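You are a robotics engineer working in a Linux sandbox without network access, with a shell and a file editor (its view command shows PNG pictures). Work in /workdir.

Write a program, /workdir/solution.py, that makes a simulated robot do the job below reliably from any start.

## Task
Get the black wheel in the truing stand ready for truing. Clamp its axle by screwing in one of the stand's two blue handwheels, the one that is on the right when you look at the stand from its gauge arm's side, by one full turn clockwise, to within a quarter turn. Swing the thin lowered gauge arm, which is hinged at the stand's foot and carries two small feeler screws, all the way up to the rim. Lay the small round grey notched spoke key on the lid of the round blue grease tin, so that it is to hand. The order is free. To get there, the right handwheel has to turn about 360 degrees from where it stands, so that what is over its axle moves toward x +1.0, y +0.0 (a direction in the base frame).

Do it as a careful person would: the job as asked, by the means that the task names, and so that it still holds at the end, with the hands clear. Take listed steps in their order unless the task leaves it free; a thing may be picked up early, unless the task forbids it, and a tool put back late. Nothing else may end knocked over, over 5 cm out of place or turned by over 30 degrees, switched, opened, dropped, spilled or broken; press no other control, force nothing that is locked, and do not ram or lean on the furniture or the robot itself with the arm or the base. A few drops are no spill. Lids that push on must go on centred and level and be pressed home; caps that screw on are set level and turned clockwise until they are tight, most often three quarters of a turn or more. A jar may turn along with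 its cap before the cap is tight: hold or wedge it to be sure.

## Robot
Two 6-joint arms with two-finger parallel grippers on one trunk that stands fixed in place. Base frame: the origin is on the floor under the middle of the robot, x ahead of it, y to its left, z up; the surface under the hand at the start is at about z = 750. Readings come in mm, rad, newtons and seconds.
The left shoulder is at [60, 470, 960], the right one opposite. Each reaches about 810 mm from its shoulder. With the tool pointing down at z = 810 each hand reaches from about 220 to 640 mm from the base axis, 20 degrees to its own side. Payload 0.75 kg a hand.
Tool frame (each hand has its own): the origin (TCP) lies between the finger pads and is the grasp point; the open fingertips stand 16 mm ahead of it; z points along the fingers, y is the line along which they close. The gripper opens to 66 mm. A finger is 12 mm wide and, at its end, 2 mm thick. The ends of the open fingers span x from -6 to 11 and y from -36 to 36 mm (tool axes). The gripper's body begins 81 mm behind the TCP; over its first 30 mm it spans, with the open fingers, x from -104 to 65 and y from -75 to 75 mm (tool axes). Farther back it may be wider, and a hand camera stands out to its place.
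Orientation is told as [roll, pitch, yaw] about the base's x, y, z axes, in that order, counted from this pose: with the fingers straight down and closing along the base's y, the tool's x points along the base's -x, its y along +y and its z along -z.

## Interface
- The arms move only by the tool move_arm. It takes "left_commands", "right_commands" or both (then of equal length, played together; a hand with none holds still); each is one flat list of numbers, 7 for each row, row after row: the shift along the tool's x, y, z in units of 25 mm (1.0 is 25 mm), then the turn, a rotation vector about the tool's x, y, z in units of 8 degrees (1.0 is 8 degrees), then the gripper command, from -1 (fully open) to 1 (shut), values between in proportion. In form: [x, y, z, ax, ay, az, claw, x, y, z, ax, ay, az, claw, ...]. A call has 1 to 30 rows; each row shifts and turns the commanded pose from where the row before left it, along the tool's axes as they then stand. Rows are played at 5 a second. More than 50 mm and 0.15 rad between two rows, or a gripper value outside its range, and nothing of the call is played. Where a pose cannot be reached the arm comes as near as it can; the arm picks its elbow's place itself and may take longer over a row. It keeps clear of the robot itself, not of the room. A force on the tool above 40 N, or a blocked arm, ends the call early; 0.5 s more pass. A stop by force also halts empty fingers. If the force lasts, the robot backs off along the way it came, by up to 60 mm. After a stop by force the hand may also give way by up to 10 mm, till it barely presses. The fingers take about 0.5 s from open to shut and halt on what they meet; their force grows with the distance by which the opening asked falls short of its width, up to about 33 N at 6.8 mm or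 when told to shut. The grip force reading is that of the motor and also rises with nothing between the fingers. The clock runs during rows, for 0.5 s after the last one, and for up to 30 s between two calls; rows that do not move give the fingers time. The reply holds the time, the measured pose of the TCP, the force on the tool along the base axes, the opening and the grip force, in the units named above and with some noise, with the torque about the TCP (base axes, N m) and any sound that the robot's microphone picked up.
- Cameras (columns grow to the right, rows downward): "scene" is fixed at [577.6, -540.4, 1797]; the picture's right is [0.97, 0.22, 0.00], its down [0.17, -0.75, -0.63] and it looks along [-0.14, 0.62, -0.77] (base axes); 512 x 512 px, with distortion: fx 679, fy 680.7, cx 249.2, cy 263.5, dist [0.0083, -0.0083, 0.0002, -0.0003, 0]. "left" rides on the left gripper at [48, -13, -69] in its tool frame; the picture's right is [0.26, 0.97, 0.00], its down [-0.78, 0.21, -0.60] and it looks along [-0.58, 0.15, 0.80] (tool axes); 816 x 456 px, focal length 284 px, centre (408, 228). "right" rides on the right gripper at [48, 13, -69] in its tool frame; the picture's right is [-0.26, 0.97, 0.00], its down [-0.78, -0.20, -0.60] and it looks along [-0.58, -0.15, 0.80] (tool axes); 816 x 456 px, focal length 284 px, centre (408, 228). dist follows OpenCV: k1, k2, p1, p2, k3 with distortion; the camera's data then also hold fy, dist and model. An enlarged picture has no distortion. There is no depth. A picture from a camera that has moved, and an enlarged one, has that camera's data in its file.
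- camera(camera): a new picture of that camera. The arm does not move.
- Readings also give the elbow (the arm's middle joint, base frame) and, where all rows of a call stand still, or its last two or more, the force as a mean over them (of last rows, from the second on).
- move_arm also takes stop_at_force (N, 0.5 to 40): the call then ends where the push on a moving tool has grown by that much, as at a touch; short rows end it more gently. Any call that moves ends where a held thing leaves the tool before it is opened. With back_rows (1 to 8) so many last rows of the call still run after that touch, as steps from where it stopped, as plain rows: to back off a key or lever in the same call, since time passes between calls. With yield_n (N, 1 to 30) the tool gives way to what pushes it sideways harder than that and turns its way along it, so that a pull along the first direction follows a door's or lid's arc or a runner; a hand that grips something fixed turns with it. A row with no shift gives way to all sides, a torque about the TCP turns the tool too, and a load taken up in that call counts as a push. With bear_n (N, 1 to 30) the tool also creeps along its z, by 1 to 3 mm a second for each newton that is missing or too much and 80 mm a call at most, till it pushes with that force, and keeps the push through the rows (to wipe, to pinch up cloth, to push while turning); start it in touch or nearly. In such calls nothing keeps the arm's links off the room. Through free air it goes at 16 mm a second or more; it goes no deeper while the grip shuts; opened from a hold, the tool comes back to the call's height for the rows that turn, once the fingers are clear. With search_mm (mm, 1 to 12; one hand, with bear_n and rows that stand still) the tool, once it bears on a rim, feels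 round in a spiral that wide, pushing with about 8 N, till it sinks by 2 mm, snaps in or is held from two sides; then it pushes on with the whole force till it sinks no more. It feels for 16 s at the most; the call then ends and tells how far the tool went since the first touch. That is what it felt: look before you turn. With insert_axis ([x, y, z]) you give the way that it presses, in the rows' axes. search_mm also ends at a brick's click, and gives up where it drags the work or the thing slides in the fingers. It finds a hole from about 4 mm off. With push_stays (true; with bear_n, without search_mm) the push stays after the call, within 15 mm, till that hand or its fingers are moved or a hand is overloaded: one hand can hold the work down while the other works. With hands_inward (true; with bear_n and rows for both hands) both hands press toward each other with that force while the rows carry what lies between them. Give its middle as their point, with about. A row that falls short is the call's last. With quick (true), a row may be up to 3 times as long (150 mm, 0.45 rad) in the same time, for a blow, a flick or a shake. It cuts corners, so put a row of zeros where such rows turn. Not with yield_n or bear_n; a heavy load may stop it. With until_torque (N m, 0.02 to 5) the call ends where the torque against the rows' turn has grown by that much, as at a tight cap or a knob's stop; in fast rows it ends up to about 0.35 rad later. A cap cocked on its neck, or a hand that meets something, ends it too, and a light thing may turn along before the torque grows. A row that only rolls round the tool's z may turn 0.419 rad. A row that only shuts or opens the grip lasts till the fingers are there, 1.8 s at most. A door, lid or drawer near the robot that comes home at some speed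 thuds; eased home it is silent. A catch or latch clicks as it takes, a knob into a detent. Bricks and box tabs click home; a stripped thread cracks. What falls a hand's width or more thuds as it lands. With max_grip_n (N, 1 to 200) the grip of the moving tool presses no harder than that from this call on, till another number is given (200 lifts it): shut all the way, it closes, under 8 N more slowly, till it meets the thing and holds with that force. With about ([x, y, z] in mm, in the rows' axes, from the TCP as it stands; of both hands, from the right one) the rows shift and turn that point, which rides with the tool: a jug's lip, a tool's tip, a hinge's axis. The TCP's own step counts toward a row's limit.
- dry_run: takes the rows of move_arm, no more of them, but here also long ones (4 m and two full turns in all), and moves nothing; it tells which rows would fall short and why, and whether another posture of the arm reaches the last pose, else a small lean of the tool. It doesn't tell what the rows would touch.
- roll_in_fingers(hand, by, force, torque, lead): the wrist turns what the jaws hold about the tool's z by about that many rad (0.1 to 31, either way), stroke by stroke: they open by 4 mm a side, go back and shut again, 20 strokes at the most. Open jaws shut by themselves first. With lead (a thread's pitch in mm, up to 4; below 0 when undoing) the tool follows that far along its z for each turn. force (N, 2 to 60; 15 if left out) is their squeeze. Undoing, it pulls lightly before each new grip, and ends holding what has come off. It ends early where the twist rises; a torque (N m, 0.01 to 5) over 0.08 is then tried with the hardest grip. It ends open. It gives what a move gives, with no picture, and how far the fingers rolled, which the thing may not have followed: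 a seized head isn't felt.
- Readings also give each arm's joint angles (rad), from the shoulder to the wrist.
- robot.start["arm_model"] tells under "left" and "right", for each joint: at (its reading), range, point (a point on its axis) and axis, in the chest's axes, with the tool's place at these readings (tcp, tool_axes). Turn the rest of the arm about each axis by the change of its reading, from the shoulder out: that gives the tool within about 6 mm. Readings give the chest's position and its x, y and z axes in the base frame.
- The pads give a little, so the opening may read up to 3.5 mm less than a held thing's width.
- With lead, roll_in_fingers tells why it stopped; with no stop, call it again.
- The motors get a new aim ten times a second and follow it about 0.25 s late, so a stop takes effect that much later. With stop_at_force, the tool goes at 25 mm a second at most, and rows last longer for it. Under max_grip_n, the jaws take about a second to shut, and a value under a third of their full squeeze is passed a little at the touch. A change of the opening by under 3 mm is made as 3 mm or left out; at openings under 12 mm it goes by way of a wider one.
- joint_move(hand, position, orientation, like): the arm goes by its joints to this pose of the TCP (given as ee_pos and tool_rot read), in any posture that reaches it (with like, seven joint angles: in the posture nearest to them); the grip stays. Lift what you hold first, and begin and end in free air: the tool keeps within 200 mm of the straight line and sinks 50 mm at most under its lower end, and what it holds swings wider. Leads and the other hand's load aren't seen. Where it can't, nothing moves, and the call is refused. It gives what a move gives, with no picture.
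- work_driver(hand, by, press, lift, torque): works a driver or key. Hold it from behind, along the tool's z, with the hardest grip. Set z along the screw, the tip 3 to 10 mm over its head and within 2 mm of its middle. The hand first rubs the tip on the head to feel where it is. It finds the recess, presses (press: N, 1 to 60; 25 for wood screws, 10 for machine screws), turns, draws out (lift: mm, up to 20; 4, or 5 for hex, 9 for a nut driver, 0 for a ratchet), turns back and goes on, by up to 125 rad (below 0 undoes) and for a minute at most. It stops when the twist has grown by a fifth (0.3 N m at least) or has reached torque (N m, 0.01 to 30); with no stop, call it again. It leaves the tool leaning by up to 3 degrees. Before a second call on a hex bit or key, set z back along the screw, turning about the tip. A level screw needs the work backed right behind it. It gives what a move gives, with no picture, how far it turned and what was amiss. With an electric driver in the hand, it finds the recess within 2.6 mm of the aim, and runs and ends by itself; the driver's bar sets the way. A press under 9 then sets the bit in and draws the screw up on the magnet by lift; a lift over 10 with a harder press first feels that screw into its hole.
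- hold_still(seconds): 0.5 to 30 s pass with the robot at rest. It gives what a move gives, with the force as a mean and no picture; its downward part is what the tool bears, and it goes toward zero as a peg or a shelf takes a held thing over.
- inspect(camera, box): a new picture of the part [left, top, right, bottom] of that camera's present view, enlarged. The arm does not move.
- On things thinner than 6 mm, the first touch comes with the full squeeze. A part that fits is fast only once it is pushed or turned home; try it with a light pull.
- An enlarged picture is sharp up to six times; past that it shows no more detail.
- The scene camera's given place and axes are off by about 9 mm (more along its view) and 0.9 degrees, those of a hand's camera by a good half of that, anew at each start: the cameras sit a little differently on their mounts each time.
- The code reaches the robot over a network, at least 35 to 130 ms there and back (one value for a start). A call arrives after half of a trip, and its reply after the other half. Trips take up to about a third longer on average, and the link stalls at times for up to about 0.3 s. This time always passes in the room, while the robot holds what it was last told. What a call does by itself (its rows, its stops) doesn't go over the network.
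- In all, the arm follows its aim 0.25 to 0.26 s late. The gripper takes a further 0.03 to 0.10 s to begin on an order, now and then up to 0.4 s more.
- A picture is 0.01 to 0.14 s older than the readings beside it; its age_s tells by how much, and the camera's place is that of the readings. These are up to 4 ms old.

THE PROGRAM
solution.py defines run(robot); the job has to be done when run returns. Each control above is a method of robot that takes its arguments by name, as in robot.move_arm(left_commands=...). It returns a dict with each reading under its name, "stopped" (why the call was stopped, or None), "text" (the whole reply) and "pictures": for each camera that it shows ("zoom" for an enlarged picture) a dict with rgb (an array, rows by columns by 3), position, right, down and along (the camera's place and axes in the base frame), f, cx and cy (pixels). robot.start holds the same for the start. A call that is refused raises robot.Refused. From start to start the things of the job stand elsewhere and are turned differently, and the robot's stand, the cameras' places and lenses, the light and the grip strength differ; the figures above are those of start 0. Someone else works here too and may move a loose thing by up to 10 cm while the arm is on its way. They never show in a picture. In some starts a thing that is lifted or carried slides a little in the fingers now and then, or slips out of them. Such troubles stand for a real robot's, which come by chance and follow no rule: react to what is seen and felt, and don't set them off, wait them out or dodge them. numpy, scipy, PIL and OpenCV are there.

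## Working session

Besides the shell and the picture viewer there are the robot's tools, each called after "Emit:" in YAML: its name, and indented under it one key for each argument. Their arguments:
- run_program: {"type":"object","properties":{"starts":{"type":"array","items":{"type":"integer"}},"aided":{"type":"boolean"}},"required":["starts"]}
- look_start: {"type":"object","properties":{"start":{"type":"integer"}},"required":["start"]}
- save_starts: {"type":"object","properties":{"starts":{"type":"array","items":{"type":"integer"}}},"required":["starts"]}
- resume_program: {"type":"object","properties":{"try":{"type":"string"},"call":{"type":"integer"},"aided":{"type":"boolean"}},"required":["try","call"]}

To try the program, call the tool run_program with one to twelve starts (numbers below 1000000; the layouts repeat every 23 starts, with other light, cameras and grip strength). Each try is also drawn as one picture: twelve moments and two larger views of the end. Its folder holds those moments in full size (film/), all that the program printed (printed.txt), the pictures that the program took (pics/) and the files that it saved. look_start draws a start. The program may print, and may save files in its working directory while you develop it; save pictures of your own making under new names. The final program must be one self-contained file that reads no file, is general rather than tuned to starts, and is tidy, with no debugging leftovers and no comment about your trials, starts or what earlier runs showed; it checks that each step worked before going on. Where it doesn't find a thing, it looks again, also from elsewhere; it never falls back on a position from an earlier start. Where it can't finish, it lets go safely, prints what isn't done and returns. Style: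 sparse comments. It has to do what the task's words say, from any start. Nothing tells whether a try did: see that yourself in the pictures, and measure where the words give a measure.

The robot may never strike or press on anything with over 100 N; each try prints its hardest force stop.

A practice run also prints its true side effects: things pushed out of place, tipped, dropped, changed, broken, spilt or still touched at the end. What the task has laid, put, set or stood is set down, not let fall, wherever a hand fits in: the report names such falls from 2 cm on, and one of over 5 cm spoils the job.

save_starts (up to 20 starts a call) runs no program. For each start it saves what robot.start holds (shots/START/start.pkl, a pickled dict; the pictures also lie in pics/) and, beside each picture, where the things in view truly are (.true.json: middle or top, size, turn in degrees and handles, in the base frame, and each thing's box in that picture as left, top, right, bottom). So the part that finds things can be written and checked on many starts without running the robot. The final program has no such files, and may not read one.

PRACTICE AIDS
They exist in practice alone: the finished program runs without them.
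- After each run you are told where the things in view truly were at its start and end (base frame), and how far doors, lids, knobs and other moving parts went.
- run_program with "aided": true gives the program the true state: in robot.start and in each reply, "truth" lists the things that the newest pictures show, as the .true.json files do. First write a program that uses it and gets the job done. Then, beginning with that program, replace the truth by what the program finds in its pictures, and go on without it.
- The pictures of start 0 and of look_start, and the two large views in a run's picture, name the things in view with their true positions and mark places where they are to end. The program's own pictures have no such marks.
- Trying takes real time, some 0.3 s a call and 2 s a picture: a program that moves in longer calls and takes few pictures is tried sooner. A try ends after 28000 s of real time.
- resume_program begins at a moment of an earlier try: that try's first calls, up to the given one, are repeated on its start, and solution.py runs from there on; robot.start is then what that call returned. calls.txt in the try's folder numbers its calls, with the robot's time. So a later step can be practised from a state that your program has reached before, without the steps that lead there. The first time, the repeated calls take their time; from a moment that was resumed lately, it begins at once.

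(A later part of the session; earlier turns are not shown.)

```bash
cd /workdir; sed -n 1,420p solution.py
```

```text
"""Readies the wheel in the truing stand: gauge arm up, axle clamped, spoke key on the grease tin."""
from itertools import groupby, product, takewhile

import cv2
import numpy as np
from scipy.spatial.transform import Rotation

# --- Kinematics ---

EX, EY, EZ = np.eye(3)
DOWN = np.diag([-1.0, 1.0, -1.0])
SIDE = {"left": -1.0, "right": 1.0}
LIMITS = np.array([[-2.95, 2.95], [-1.75, 1.2], [0.1, 3.0], [-2.95, 2.95], [-1.8, 2.15], [-2.95, 2.95]])
UPPER_ARM, FOREARM, HAND = np.array([60.0, 0, 300]), 300.0, 200.0


def norm(v):
    return np.linalg.norm(v, axis=-1)


def unit(v):
    v = np.asarray(v, float)
    return v / norm(v)[..., None]


def rot(v):
    return Rotation.from_rotvec(v).as_matrix()


def rotvec(R):
    return Rotation.from_matrix(R).as_rotvec()


def turn(axis, angle):
    return rot(np.multiply.outer(angle, axis))


def axes(z, y):
    z = unit(z)
    y = unit(y - z * np.dot(y, z))
    return np.column_stack([np.cross(y, z), y, z])


def heading(azimuth, dip):
    """Tool axes with the fingers dipping so far below level, and closing along a level line."""
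    return turn(EZ, azimuth) @ turn(EY, np.pi / 2 + dip)


def shoulder(hand):
    return np.array([60.0, -470.0 * SIDE[hand], 960.0])


def links(hand, q):
    """Axes of the upper arm, elbow, wrist, TCP and tool axes, for one or many postures."""
    q, s = np.asarray(q).T, SIDE[hand]
    upper = turn(EZ, s * q[0]) @ turn(EY, q[1])
    fore = upper @ turn(EY, q[2])
    R = fore @ turn(EZ, s * q[3]) @ turn(EY, q[4]) @ turn(EZ, s * q[5])
    elbow = shoulder(hand) + upper @ UPPER_ARM
    wrist = elbow + FOREARM * fore[..., 2]
    return upper, elbow, wrist, wrist + HAND * R[..., 2], R


def tool_pose(hand, q):
    return links(hand, q)[3:]


def jacobian(hand, q):
    """The TCP's shift (mm) and turn for each radian of each joint."""
    p, R = tool_pose(hand, q + 1e-4 * np.eye(7, 6, -1))
    return np.hstack([p[1:] - p[0], rotvec(R[1:] @ R[0].T)]).T / 1e-4


def postures(hand, p, R, spare=0.0):
    """Elbow-up postures for a pose; spare (0 to 1) keeps them off the limits of joints and reach."""
    s, length, offset = SIDE[hand], norm(UPPER_ARM), np.arctan2(UPPER_ARM[0], UPPER_ARM[2])
    d = p - HAND * R[:, 2] - shoulder(hand)
    reach = norm(d)
    if not 80 < reach < length + FOREARM - 3 - 22 * spare or norm(d[:2]) < 110 * spare:
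        return []
    azimuth = np.arctan2(d[1], d[0])
    lift = np.arccos((length ** 2 + reach ** 2 - FOREARM ** 2) / (2 * length * reach))
    lean = np.arctan2(norm(d[:2]), d[2]) - lift - offset
    bend = np.pi + offset - np.arccos((length ** 2 + FOREARM ** 2 - reach ** 2) / (2 * length * FOREARM))
    M = (turn(EZ, azimuth) @ turn(EY, lean + bend)).T @ R
    out = []
    for f in (1, -1):
        q = np.array([s * azimuth, lean, bend, s * np.arctan2(f * M[1, 2], f * M[0, 2]),
                      f * np.arccos(np.clip(M[2, 2], -1, 1)), s * np.arctan2(f * M[2, 1], -f * M[2, 0])])
        room = spare * np.array([0.1, 0.1, 0.1, 0.35, 0.15, 0.35])
        if (q > LIMITS[:, 0] + room).all() and (q < LIMITS[:, 1] - room).all():
            out.append(q)
    return out


def posture_runs(hand, poses, spare=1.0):
    """The ways to follow these poses smoothly, away from the wrist's singular posture."""
    runs = [[q] for q in postures(hand, *poses[0], spare)]
    for pose in poses[1:]:
        if not runs:
            break
        options = postures(hand, *pose, spare)
        runs = [run + [q] for run in runs for q in options if q[4] * run[-1][4] > 0 and np.abs(q - run[-1]).max() < 0.9]
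    return [np.array(run) for run in runs if min(abs(q[4]) for q in run) > 0.35 * spare]


# --- Fitting shapes to pictures ---

class View:
    """A picture with its camera; R holds the picture's right, down and along as columns."""

    def __init__(self, picture):
        self.rgb = np.ascontiguousarray(picture["rgb"])
        self.h, self.w = self.rgb.shape[:2]
        self.p = np.array(picture["position"], float)
        frame = np.column_stack([picture["right"], picture["down"], picture["along"]])
        self.R = Rotation.from_matrix(frame).as_matrix()
        self.f = np.array([picture["f"], picture.get("fy") or picture["f"]], float)
        self.c = np.array([picture["cx"], picture["cy"]], float)
        self.k = picture.get("dist")
        self.free = np.ones((self.h, self.w), bool)
        tone = np.sqrt(self.rgb.astype(np.float32) + 4)
        tone *= 11 / np.percentile(tone, 75)
        grey = tone.mean(2)
        self.tone = np.dstack([grey, 1.5 * (tone[..., 0] - tone[..., 2]), 2.5 * (tone[..., 1] - grey)])

    def distortion(self, xy):
        if self.k is None:
            return 1.0
        r2 = np.minimum((xy ** 2).sum(-1, keepdims=True), 2)
        return 1 + r2 * (self.k[0] + r2 * self.k[1])

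    def pixels(self, local):
        xy = local[..., :2] / np.maximum(local[..., 2:], 1)
        return xy * self.distortion(xy) * self.f + self.c

    def project(self, points):
        return self.pixels((np.asarray(points) - self.p) @ self.R)

    def sees(self, uv):
        u, v = uv[..., 0], uv[..., 1]
        inside = (u > 2) & (u < self.w - 3) & (v > 2) & (v < self.h - 3)
        return inside & self.free[np.clip(v, 0, self.h - 1).astype(int), np.clip(u, 0, self.w - 1).astype(int)]

    def edge_maps(self, spread):
        """For 16 directions: how near a dark-to-light (or, less, any) edge of that direction is."""
        smooth = cv2.GaussianBlur(self.tone, (0, 0), 0.9)
        gx, gy = (cv2.Sobel(smooth, -1, a, 1 - a, scale=1 / 8) for a in (1, 0))
        power = (gx ** 2 + gy ** 2).sum(2)
        size = 2 * int(spread) + 1
        disc = cv2.getStructuringElement(cv2.MORPH_ELLIPSE, (size, size))
        maps = []
        for a in np.arange(16) * np.pi / 8:
            g = gx * np.float32(np.cos(a)) + gy * np.float32(np.sin(a))
            along = (g ** 2).sum(2)
            e = along / (along + 0.12) * (along / (power + 1e-6)) ** 4 * np.where(g[..., 0] > 0, 1, 0.45)
            e = cv2.dilate(e.astype(np.float32) * self.free, disc)
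            maps.append(cv2.GaussianBlur(e, (0, 0), max(0.6, 0.6 * spread)))
        maps = np.array(maps)
        maps -= 0.8 * maps.mean(0)
        return maps * self.free


def sample(image, uv):
    uv = np.asarray(uv, np.float32)
    flat = uv.reshape(-1, uv.shape[-2], 2)
    out = cv2.remap(image, flat[..., 0], flat[..., 1], cv2.INTER_LINEAR, borderMode=cv2.BORDER_REPLICATE)
    return out.reshape(uv.shape[:-1] + image.shape[2:])


class Shape:
    """Short pieces of swept convex sections, whose outlines are matched to edges."""

    CORNERS = 6

    def __init__(self, centre, tangent, section=None, radius=0.0, outward=None):
        n = len(centre)
        self.centre, self.tangent = np.array(centre, float), unit(tangent) * np.ones((n, 1))
        section = np.zeros((n, 1, 3)) if section is None else np.asarray(section, float) * np.ones((n, 1, 1))
        self.section = section[:, np.arange(self.CORNERS) % section.shape[1]]
        self.radius = radius * np.ones(n)
        self.outward = np.zeros((n, 3)) if outward is None else outward * np.ones((n, 1))

    def __add__(self, other):
        both = object.__new__(Shape)
        both.__dict__ = {k: np.concatenate([v, other.__dict__[k]]) for k, v in self.__dict__.items()}
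        return both

    def placed(self, R, t):
        out = object.__new__(Shape)
        out.__dict__ = {k: v @ R.T if v.ndim > 1 else v for k, v in self.__dict__.items()}
        out.centre = out.centre + t
        return out

    def outline(self, eye):
        """Outline points seen from eye, with their tangents and outward normals."""
        across = unit(np.cross(self.tangent, self.centre - eye) + 1e-9)
        parts = []
        for n in (across, -across):
            corner = np.einsum("ikj,ij->ik", self.section, n).argmax(1)
            points = self.centre + self.section[np.arange(len(n)), corner] + self.radius[:, None] * n
            keep = (self.outward * n).sum(1) >= 0
            parts.append((points[keep], self.tangent[keep], n[keep]))
        return [np.concatenate(x) for x in zip(*parts)]


def bar(path, step, **kind):
    centre, tangent = [], []
    path = np.array(path, float)
    for a, b in zip(path, path[1:]):
        n = max(1, round(np.linalg.norm(b - a) / step))
        centre += [a + (b - a) * (i + 0.5) / n for i in range(n)]
        tangent += [b - a] * n
    return Shape(centre, tangent, **kind)


def ring(middle, axis, radius, count, profile=((0, 0),), thickness=0.0, side=0):
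    """profile lists (radial, axial) corners; side keeps only the outer (1) or inner (-1) outline."""
    axis = unit(axis)
    a = unit(np.cross(axis, [0.6, 0, 0.8] if abs(axis[1]) > 0.5 else [0, 1, 0]))
    angle = (np.arange(count) + 0.5) * 2 * np.pi / count
    out = np.outer(np.cos(angle), a) + np.outer(np.sin(angle), np.cross(axis, a))
    section = np.stack([r * out + h * axis for r, h in profile], 1)
    return Shape(middle + radius * out, np.cross(axis, out), section, thickness, side * out)


def image_outline(view, shape):
    """The outline in the picture: 3D points, pixels and pixel normals of what lies before the camera."""
    points, tangent, normal = shape.outline(view.p)
    uv = view.project(points)
    t = unit(view.project(points + tangent) - uv + 1e-9)
    n = np.column_stack([t[:, 1], -t[:, 0]])
    n *= np.sign(((view.project(points + normal) - uv) * n).sum(1, keepdims=True))
    ahead = (points - view.p) @ view.R[:, 2] > 25
    return points[ahead], uv[ahead], n[ahead]


def direction_bins(n):
    return np.round(np.arctan2(n[..., 1], n[..., 0]) * 8 / np.pi).astype(int) % 16


def map_score(maps, bins, uv):
    h, w = maps.shape[1:]
    u, v = (uv[..., 0] + 0.5).astype(int), (uv[..., 1] + 0.5).astype(int)
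    inside = (u >= 0) & (u < w) & (v >= 0) & (v < h)
    return (maps[bins, np.clip(v, 0, h - 1), np.clip(u, 0, w - 1)] * inside).mean(-1, dtype=float)


def edge_strength(view, uv, n, reach):
    """Edge strength (0 to 1) at offsets along each normal."""
    offsets = np.arange(-reach - 1, reach + 1.01, 0.5)
    t = np.column_stack([-n[:, 1], n[:, 0]])
    line = uv[:, None] + offsets[:, None] * n[:, None]
    profile = sum(sample(view.tone, line + s * t[:, None]) for s in (-2, -1, 0, 1, 2)) / 5
    g = (profile[:, 4:] - profile[:, :-4]) / 2
    power = (g ** 2).sum(2)
    peak = power / (cv2.dilate(power, np.ones((1, 5))) + 1e-6)
    return offsets[2:-2], power / (power + 0.1) * peak ** 3 * np.where(g[..., 0] > 0, 1, 0.5)


def fit_edges(view, shape_at, x, sigma, widths=(4, 3, 2, 1.5, 1, 1), prior=None):
    """Adjusts x until the outline of shape_at(x) lies on edges. Gives x and the share that does."""
    x, sigma = np.array(x, float), np.array(sigma, float)
    prior = x.copy() if prior is None else prior
    for width in widths:
        points, uv, n = image_outline(view, shape_at(x))
        seen = view.sees(uv)
        if seen.sum() < 5:
            return x, 0.0
        offsets, strength = edge_strength(view, uv, n, int(2.5 * width) + 1)
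        belief = strength * np.exp(-0.5 * (offsets / width) ** 2)
        total = belief.sum(1)
        shift = belief @ offsets / (total + 1e-6)
        J = shape_at.jacobian(view, x, points, n)
        w = seen * total / (total + 0.6) / (1 + width ** 2)
        H = J.T @ (J * w[:, None]) + np.diag(sigma ** -2)
        x = x + np.linalg.solve(H, J.T @ (w * shift) + (prior - x) / sigma ** 2)
    return x, edge_support(view, shape_at(x))[0]


def edge_support(view, shape):
    """The share of the outline in sight that lies on an edge, and the share that is in sight."""
    _, uv, n = image_outline(view, shape)
    seen = view.sees(uv)
    if seen.sum() < 5:
        return 0.0, 0.0
    offsets, strength = edge_strength(view, uv, n, 3)
    best = (strength * np.exp(-0.5 * (offsets / 1.2) ** 2)).max(1)
    return best[seen].mean(), seen.mean()


class Rigid:
    """A shape shifted by x[:3] and turned by the rotation vector x[3:] about a pivot."""

    def __init__(self, shape, pivot):
        self.shape, self.pivot = shape, np.array(pivot, float)

    def motion(self, x):
        R = rot(x[3:6])
        return R, self.pivot - R @ self.pivot + R @ x[:3]

    def __call__(self, x):
        return self.shape.placed(*self.motion(x))

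    def flex(self, points):
        """How these points move with each further entry of x."""
        return np.zeros((0, *points.shape))

    def jacobian(self, view, x, points, n):
        uv = view.project(points)
        slope = np.column_stack([((view.project(points + e) - uv) * n).sum(1) for e in np.eye(3)])
        R, t = self.motion(x)
        flex = self.flex((points - t) @ R) @ R.T
        return np.hstack([slope, np.cross(points - self.pivot, slope), (flex * slope).sum(2).T])


def search_rigid(view, body, sigma, count=20000, keep=6, spread=4):
    """The best fit of a rigid body within about 2.5 sigma of where it is given."""
    sigma = np.array(sigma, float)
    rng = np.random.default_rng(0)
    points, uv, n = image_outline(view, body.shape)
    near = np.flatnonzero((np.abs(uv - [view.w / 2, view.h / 2]) < [view.w / 2 + 40, view.h / 2 + 40]).all(1))
    if len(near) < 10:
        return 0 * sigma, 0.0
    near = rng.permutation(near)[:260]
    flex = body.flex(points[near])
    points, bins = points[near] - body.pivot, direction_bins(n[near])

    def score(maps, xs):
        out = []
        for part in np.array_split(xs, len(xs) // 2000 + 1):
            moved = points + part[:, None, :3] + np.tensordot(part[:, 6:], flex, 1)
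            local = moved @ (rot(part[:, 3:6]).transpose(0, 2, 1) @ view.R) + (body.pivot - view.p) @ view.R
            out.append(map_score(maps, bins, view.pixels(local.astype(np.float32))))
        return np.concatenate(out) - 0.003 * ((xs / sigma) ** 2).sum(1)

    maps = view.edge_maps(spread)
    xs = rng.normal(size=(count, len(sigma))) * sigma * 1.1
    xs = xs[np.argsort(-score(maps, xs))[:40]]
    for step, size in ((0.3, spread), (0.18, spread), (0.12, spread / 2), (0.06, spread / 2)):
        maps = maps if step != 0.12 else view.edge_maps(size)
        trials = xs[:, None] + rng.normal(size=(len(xs), 120, len(sigma))) * sigma * step
        trials[:, 0] = xs
        scores = score(maps, trials.reshape(-1, len(sigma))).reshape(len(xs), -1)
        xs = trials[np.arange(len(xs)), scores.argmax(1)][np.argsort(-scores.max(1))]
    fits = [fit_edges(view, body, x, sigma, prior=0 * sigma) for x in xs[:keep]]
    return max(fits, key=lambda fit: fit[1] - 0.003 * ((fit[0] / sigma) ** 2).sum())


# --- Shapes of the things (mm) ---

TABLE = 750.0
TIN_RADIUS, TIN_HEIGHT = 60.0, 72.0
KEY_RADIUS, KEY_BORE, KEY_HEIGHT = 17.5, 11.0, 7.0

# The stand's axes start at the wheel's middle: x away from the gauge arm, y along the axle to the left.
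AXLE_HEIGHT, LEAN = 348.4, 0.048
RIM_RADIUS = 209.0
RIGHT_WHEEL, LEFT_WHEEL = -139.6 * EY, 153.7 * EY
WHEEL_RADIUS, LOBES = 34.1, 7
HINGE = np.array([-18.0, 17, -260])
SWING = np.radians(30.2)
RODS = {"right": np.array([[-18, -25, -260], [-86, -28, -282], [-241, -34, -224], [-261, -33.5, -186]]),
        "left": np.array([[-18, 59, -260], [-85, 54, -282], [-241, 34, -224], [-261, 33.5, -186]])}
FEELERS = np.array([[-261, -48.5, -186], [-261, 48.5, -186]])


def stand_axes(yaw):
    return rot(yaw * EZ) @ rot(LEAN * EX)


def swung(points, lift):
    return (points - HINGE) @ rot(lift * EY).T + HINGE


def rim_shape():
    profile = [(r, side * h) for r, h in ((0, 14.5), (-8, 14.5), (-12.7, 9.4)) for side in (1, -1)]
    return ring(np.zeros(3), EY, RIM_RADIUS, 72, profile)


def gauge_shape(lift):
    shape = bar(swung(RODS["left"], lift), 12, radius=2.2) + bar(swung(RODS["right"], lift), 12, radius=2.2)
    for knob in swung(FEELERS, lift):
        shape += ring(knob, EY, 10, 10, [(0, 3.6), (0, -3.6)], side=1)
    return shape


def frame_shape():
    wheels = [ring(at, EY, WHEEL_RADIUS, 28, thickness=6.3, side=1) for at in (RIGHT_WHEEL, LEFT_WHEEL)]
    return rim_shape() + wheels[0] + wheels[1]


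def stand_shape(lift):
    return frame_shape() + gauge_shape(lift)


def handwheel_shape(phase):
    """The right handwheel as seen from outside, its lobes at the given angle from the stand's x."""
    def rim(angle):
        radius = WHEEL_RADIUS + 1.7 * np.cos(LOBES * (angle - phase))
        return radius[:, None] * (np.outer(np.cos(angle), EX) + np.outer(np.sin(angle), EZ))

    angle = np.arange(56) * 2 * np.pi / 56
    shape = Shape(RIGHT_WHEEL + rim(angle), rim(angle + 0.01) - rim(angle), radius=6.3, outward=rim(angle))
    for a in phase + np.arange(LOBES) * 2 * np.pi / LOBES:
        shape += ring(RIGHT_WHEEL + [21.6 * np.cos(a), -3, 21.6 * np.sin(a)], EY, 7.1, 8, side=-1)
    return shape


def tin_shape(foot):
    return ring(foot + TIN_HEIGHT * EZ, EZ, TIN_RADIUS, 72, [(0, 0), (0, -TIN_HEIGHT)], side=1)


def key_shape(foot):
    top = foot + KEY_HEIGHT * EZ
    return ring(top, EZ, KEY_RADIUS, 48, side=1) + ring(top, EZ, KEY_BORE, 48, side=-1)


def finger_corners(width, side):
    corners = np.array([[13.8, 14.8, -14], [8.2, 0, 16], [-2.1, 0, 16], [-19.6, 4.7, -34]])
```

```bash
cd /workdir; sed -n 420,690p solution.py
```

```text
    corners = np.array([[13.8, 14.8, -14], [8.2, 0, 16], [-2.1, 0, 16], [-19.6, 4.7, -34]])
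    return (corners + width / 2 * EY) * [1, side, 1]


def finger_shape(width):
    parts = []
    for side in (1, -1):
        corners = finger_corners(width, side)
        for i, outward in enumerate(([1, 0, 0.3], [0, 0, 1], [-1, -side, 0])):
            parts.append(bar(corners[i:i + 2], 3, outward=np.array(outward, float)))
    return sum(parts[1:], parts[0])


# --- Finding the things ---

def local_maxima(score, size, count):
    peaks = np.argwhere((score >= cv2.dilate(score, np.ones((size, size)))) & (score > 0))
    return peaks[np.argsort(-score[tuple(peaks.T)])[:count]]


def find_stand(view, lift=0.0):
    """The stand's middle and yaw, and how well its outline is borne out."""
    maps = view.edge_maps(4)
    shape = stand_shape(lift)
    height = TABLE + AXLE_HEIGHT
    cell = np.array([[x, y, 0] for x in np.arange(-66, 67, 12) for y in np.arange(-66, 67, 12)], np.float32)
    found = []
    for yaw in np.radians(np.arange(-90, 91, 6)):
        turned = shape.placed(stand_axes(yaw), np.zeros(3))
        for middle in [np.array([x, y, height]) for x in np.arange(320, 900, 144) for y in np.arange(-720, 721, 144)]:
            points, uv, n = (a[::3] for a in image_outline(view, turned.placed(np.eye(3), middle)))
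            if view.sees(uv).sum() < 30:
                continue
            scores = map_score(maps, direction_bins(n), view.project(points + cell[:, None]))
            found.append((scores.max(), middle + cell[scores.argmax()], yaw))
    found.sort(key=lambda f: -f[0])
    fits = []
    for _, middle, yaw in found[:10]:
        body = Rigid(shape.placed(stand_axes(yaw), middle), middle)
        x, support = fit_edges(view, body, np.zeros(6), [20, 20, 15, 0.012, 0.012, 0.06], (5, 5, 4, 3, 3, 2, 2, 1, 1))
        fits.append((support * edge_support(view, body(x))[1] ** 0.5, middle + x[:3], yaw + x[5]))
    if not fits:
        return None, 0.0, 0.0
    support, middle, yaw = max(fits, key=lambda f: f[0])
    return np.array([middle[0], middle[1], height]), yaw, support


def level_grid(z, low, high, step):
    x, y = np.meshgrid(np.arange(low[0], high[0], step), np.arange(low[1], high[1], step), indexing="ij")
    return np.dstack([x, y, np.full(x.shape, z)])


def from_above(view, image, grid):
    """The image laid onto a level grid, and where it is in sight."""
    uv = view.project(grid)
    return sample(image, uv), view.sees(uv) & ((grid - view.p) @ view.R[:, 2] > 30)


def band_mean(image, seen, inner, outer, step, sector=None):
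    r = int(outer / step) + 1
    x, y = np.mgrid[-r:r + 1, -r:r + 1] * step
    kernel = np.clip((outer - np.hypot(x, y)) / step + 0.5, 0, 1) * np.clip((np.hypot(x, y) - inner) / step + 0.5, 0, 1)
    if sector is not None:
        kernel = kernel * (np.cos(np.arctan2(y, x) - sector) > 0.8)
    kernel = (kernel / kernel.sum()).astype(np.float32)
    share = cv2.filter2D(seen.astype(np.float32), -1, kernel, borderType=cv2.BORDER_CONSTANT)
    return cv2.filter2D(image * seen, -1, kernel, borderType=cv2.BORDER_CONSTANT) / np.maximum(share, 0.05), share


def tin_blue(rgb):
    r, g, b = (cv2.GaussianBlur(rgb, (0, 0), 0.8).astype(np.float32) + 6).transpose(2, 0, 1)
    cyan = np.clip(((g - r) / (b - r + 1e-3) - 0.25) / 0.15, 0, 1)
    return np.clip(((b - r) / (b + r) - 0.06) / 0.08, 0, 1) * cyan


def tin_candidates(view, low, high):
    """Places where a blue patch of the tin's size stands, the likeliest first."""
    blue = tin_blue(view.rgb)
    grid = level_grid(TABLE + TIN_HEIGHT, low - 140, high + 140, 4.0)
    lid, seen = from_above(view, blue, grid)
    foot, foot_seen = from_above(view, blue, grid - TIN_HEIGHT * EZ)
    top, share = band_mean(lid, seen, -9, 55, 4.0)
    bottom = band_mean(foot, foot_seen, -9, 55, 4.0)[0]
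    around = band_mean(lid, seen, 110, 135, 4.0)[0]
    score = (top + bottom) / 2 * np.clip(share * 2, 0, 1) - around - 0.35
    return [grid[i, j] - TIN_HEIGHT * EZ for i, j in local_maxima(score, 25, 3)]


def unlike_bench(view, grid):
    """How much each place of a level grid differs from its surroundings, and where it is in sight."""
    flat, seen = from_above(view, np.log(view.rgb.astype(np.float32) + 10), grid)
    change = flat - cv2.medianBlur(np.clip(flat * 45, 0, 255).astype(np.uint8), 51).astype(np.float32) / 45
    return np.minimum(np.abs(change.mean(2)) + 3 * np.abs(change[..., 0] - change[..., 2]), 0.8), seen


def key_candidates(view, level, low, high, count=5):
    """Places where a ring of the key's size stands out from the bench or, higher up, from the lid."""
    step = 1.5
    grid = level_grid(level + KEY_HEIGHT * 0.6, low - 30, high + 30, step)
    odd, seen = from_above(view, 1 - tin_blue(view.rgb), grid) if level > TABLE + 40 else unlike_bench(view, grid)
    arcs = np.sort([band_mean(odd, seen, 11.5, 17, step, a)[0] for a in np.arange(8) * np.pi / 4], 0)
    ring_mean, share = band_mean(odd, seen, 11.5, 17, step)
    hole, outside = band_mean(odd, seen, -9, 6, step)[0], band_mean(odd, seen, 22, 30, step)[0]
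    score = ((ring_mean + arcs[1]) / 2 - 0.5 * hole - outside) * (share > 0.8)
    return [(grid[i, j] * [1, 1, 0] + level * EZ, score[i, j]) for i, j in local_maxima(score, 21, count)]


def fit_colour(view, shape, radius, sign, spread):
    """Shifts a round shape till its inside is bluer (sign < 0: less blue) than its outside. Gives shift and support."""
    rgb = np.log(view.rgb.astype(np.float32) + 6)
    tone = sign * cv2.GaussianBlur(rgb[..., 2] - rgb[..., 0], (0, 0), 0.7)
    middle = shape.centre.mean(0)
    sight = middle - view.p
    pixel = norm(sight) / view.f[0]
    frame = axes(sight, view.R[:, 1]) * [1, 1, 0.25 * norm(sight) / radius]
    rng, best = np.random.default_rng(0), np.zeros(6)
    for spread in np.geomspace(spread, 0.2, 7):
        points, _, normal = shape.outline(view.p - frame @ best[:3])
        gap = max(0.8 * spread, 1.2 * pixel)
        x = best + rng.normal(size=(500, 6)) * spread * [1, 1, 1, 0.5 / radius, 0.5 / radius, 0]
        pairs = (np.vstack([points - gap * normal, points + gap * normal]) - middle) @ rot(x[:, 3:]).transpose(0, 2, 1)
        uv = view.project(middle + (x[:, :3] @ frame.T)[:, None] + pairs)
        (inside, outside), seen = np.split(sample(tone, uv), 2, 1), np.logical_and(*np.split(view.sees(uv), 2, 1))
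        contrast, share = inside - outside, seen / np.maximum(seen.sum(1, keepdims=True), 0.6 * len(points))
        i = np.argmax((np.tanh(contrast / 0.15) * share).sum(1) - 3 * (x[:, 3:] ** 2).sum(1))
        best = x[i]
    shift = frame @ best[:3]
    edges = edge_support(view, shape.placed(np.eye(3), shift))[0]
    return shift, 0.7 * np.tanh(contrast[i] / 0.05) @ share[i] + 0.3 * edges


def fit_key(view, foot):
    shift, support = fit_colour(view, key_shape(foot), KEY_RADIUS, -0.5 if foot[2] > TABLE + 40 else 1, 3)
    return foot + shift, support


def fit_tin(view, foot):
    shift, support = fit_colour(view, tin_shape(foot), TIN_RADIUS, 0.6, 12)
    return foot + shift, support


# --- Keeping clear ---

BODY_BALLS = np.array([[0, 0, -168, 40], [0, 0, -132, 40], [-52, 0, -112, 30], [-86, 0, -111, 34], [50, 0, -86, 26]]
                      + [[x, y, -97, 23] for x in (-12, 12) for y in (-56, -19, 19, 56)], float)
FINGER_BALLS = np.array([[3, 1, 11, 6], [2, 4, 0, 9], [1, 8, -16, 13], [0, 14, -38, 19], [0, 18, -64, 23]], float)
JOINT_WEIGHTS = np.array([1, 1, 0.8, 0.35, 0.4, 0.25])
ROUTE_MARGIN = 55.0


def arm_balls(hand, q, width):
    """Centres and radii of balls that cover the arm: 9 for the links, then the hand, the fingers last."""
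    upper, elbow, wrist, tcp, R = links(hand, np.atleast_2d(q))
    fingers = [(FINGER_BALLS + [0, width / 2, 0, 0]) * [1, side, 1, 1] for side in (1, -1)]
    tool = np.vstack([BODY_BALLS, *fingers])
    centres = [shoulder(hand) + upper[:, :, 2] * s for s in (110, 200, 285)]
    centres += [elbow + (wrist - elbow) * s for s in np.linspace(0, 1, 6)]
    centres = np.concatenate([np.stack(centres, 1), tcp[:, None] + tool[:, :3] @ R.transpose(0, 2, 1)], 1)
    return centres, np.r_[np.full(9, 38.0), tool[:, 3]]


def beyond(*excess):
    e = np.stack(excess)
    return np.sqrt((np.maximum(e, 0) ** 2).sum(0)) + np.minimum(e.max(0), 0)


def from_segment(points, a, b):
    s = np.clip(((points - a) * (b - a)).sum(-1) / norm(b - a) ** 2, 0, 1)
    return norm(points - a - s[..., None] * (b - a))


class Room:
    """What is known of the bench, in the coordinates of the arms' readings."""

    def __init__(self):
        self.middle = self.yaw = self.axes = self.tin = None
        self.lift, self.arms = 0.0, {}

    def set_stand(self, middle, yaw):
        self.middle, self.yaw, self.axes = middle, yaw, stand_axes(yaw)

    def place(self, local):
        return self.middle + local @ self.axes.T

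    def distances(self, points, hand):
        local = (points - self.middle) @ self.axes
        u, v, w = np.moveaxis(local, -1, 0)
        x, y, z = np.moveaxis(points, -1, 0)
        r = np.hypot(u, w)
        rods = [swung(rod, self.lift) for rod in RODS.values()]
        parts = {
            "wheel": beyond(r - RIM_RADIUS, np.abs(v) - 15 - 20 * np.clip(1 - r / RIM_RADIUS, 0, 1)),
            "posts": beyond(np.abs(u) - 18, np.abs(v - 7) - 120, w - 18),
            "handwheel": beyond(r - 42, np.abs(v - RIGHT_WHEEL[1]) - 10),
            "other handwheel": beyond(r - 42, np.abs(v - LEFT_WHEEL[1]) - 15),
            "rods": np.min([from_segment(local, a, b) for rod in rods for a, b in zip(rod, rod[1:])], 0) - 3,
            "feelers": from_segment(local, *swung(FEELERS, self.lift)) - 11,
            "board": beyond(-u - 128, z - TABLE - 28),
            "clutter": beyond(-u - 100, z - TABLE - 80),
            "clutter right": beyond(-u - 230, v + 280, z - TABLE - 150),
            "clutter left": beyond(-u - 400, 560 - v, z - TABLE - 150),
            "table": z - TABLE,
            "trunk": beyond(x - 175, z - 835),
            "mounts": beyond(np.hypot(x - 60, np.abs(y) - 470) - np.where(z < 930, 70, 45), z - 990),
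            "mast": np.hypot(x + 150, y) - 110,
        }
        if self.tin is not None:
            parts["tin"] = beyond(norm(points[..., :2] - self.tin[:2]) - TIN_RADIUS, z - self.tin[2] - TIN_HEIGHT)
        for other, q in self.arms.items():
            if other != hand:
                _, elbow, wrist, tcp, R = links(other, q)
                gripper = tcp - 110 * R[:, 2], tcp - 70 * R[:, 2], 100
                bones = [(shoulder(other), elbow, 50), (elbow, wrist, 45), gripper]
                parts["other arm"] = np.min([from_segment(points, a, b) - size for a, b, size in bones], 0)
        return parts

    def clearance(self, hand, q, width=66.0, touching=()):
        """The least gap (mm) for each posture; the fingers may touch the parts named."""
        centres, radii = arm_balls(hand, q, width)
        parts = self.distances(centres, hand)
        parts["mounts"][:, :3] = np.inf
        parts["itself"] = from_segment(centres, shoulder(hand), centres[:, 2:3]) - 20
        parts["itself"][:, :9] = np.inf
        # Straight over the shoulder the wrist cannot be led by rows.
        parts["itself"][:, 8] = norm(centres[:, 8, :2] - shoulder(hand)[:2]) + 25
        for name in touching:
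            if name in parts:
                parts[name][:, -2 * len(FINGER_BALLS):] = np.inf
        return np.min([(gap - radii).min(1) for gap in parts.values()], 0)

    def route(self, hand, start, goal, width):
        """Postures to pass through, joined by straight joint moves; None if no clear way is found."""
        ends = np.minimum(self.clearance(hand, [start, goal], width), ROUTE_MARGIN)
        end_balls = arm_balls(hand, [start, goal], width)[0]

        def rate(vias, steps=12):
            knots = np.concatenate([np.tile(start, (len(vias), 1, 1)), vias, np.tile(goal, (len(vias), 1, 1))], 1)
            s = np.linspace(0, 1, steps, endpoint=False)[:, None]
            q = (knots[:, :-1, None] + s * np.diff(knots, axis=1)[:, :, None]).reshape(-1, 6)
            balls = arm_balls(hand, q, width)[0]
            wanted = np.min([end + 0.25 * norm(balls - b).mean(1) for end, b in zip(ends, end_balls)], 0)
            gap = self.clearance(hand, q, width).reshape(len(vias), -1)
            lack = np.maximum(np.minimum(wanted, ROUTE_MARGIN).reshape(gap.shape) - gap, 0)
            length = norm(np.diff(knots, axis=1) * JOINT_WEIGHTS).sum(1)
            return length + 0.1 * lack.max(1) + 0.3 * lack.mean(1), lack.max(1), gap.min(1)

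        straight = start + np.outer([1 / 3, 2 / 3], goal - start)
        if rate(straight[None], 30)[1][0] < 8:
            return [goal]
        rng = np.random.default_rng(0)
        folded = straight * [1, 0, 0, 1, 1, 1] + [0, -0.8, 1.9, 0, 0, 0]
        best = None
        for vias in (straight, folded, (straight + folded) / 2):
            for spread in (0.4, 0.3, 0.2, 0.15, 0.1, 0.07, 0.05, 0.03):
                noise = (rng.normal(size=(70, 2, 6)) + rng.normal(size=(70, 1, 6))) * spread / JOINT_WEIGHTS ** 0.5
                noise[50:] = (straight - vias) * rng.uniform(0, 0.8, (20, 2, 1))
                trials = np.clip(vias + 0.6 * noise, LIMITS[:, 0] + 0.05, LIMITS[:, 1] - 0.05)
                trials[0] = vias
                vias = trials[rate(trials)[0].argmin()]
            cost, lack, gap = (a[0] for a in rate(vias[None], 40))
            if best is None or cost < best[0]:
                best = cost, gap, vias
            if lack < 8:
                break
        return [*best[2], goal] if best[1] > min(ends.min() - 6, 20) else None


# --- Moving an arm ---

OPEN = 66.0
STIFFNESS = 1000 * np.array([200, 250, 220, 80, 80, 40])
```

```bash
cd /workdir; cp solution.py final_v1.py; md5sum solution.py
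```

```text
8e4b9f21e6b76890062c0ff2a805a660  solution.py
```

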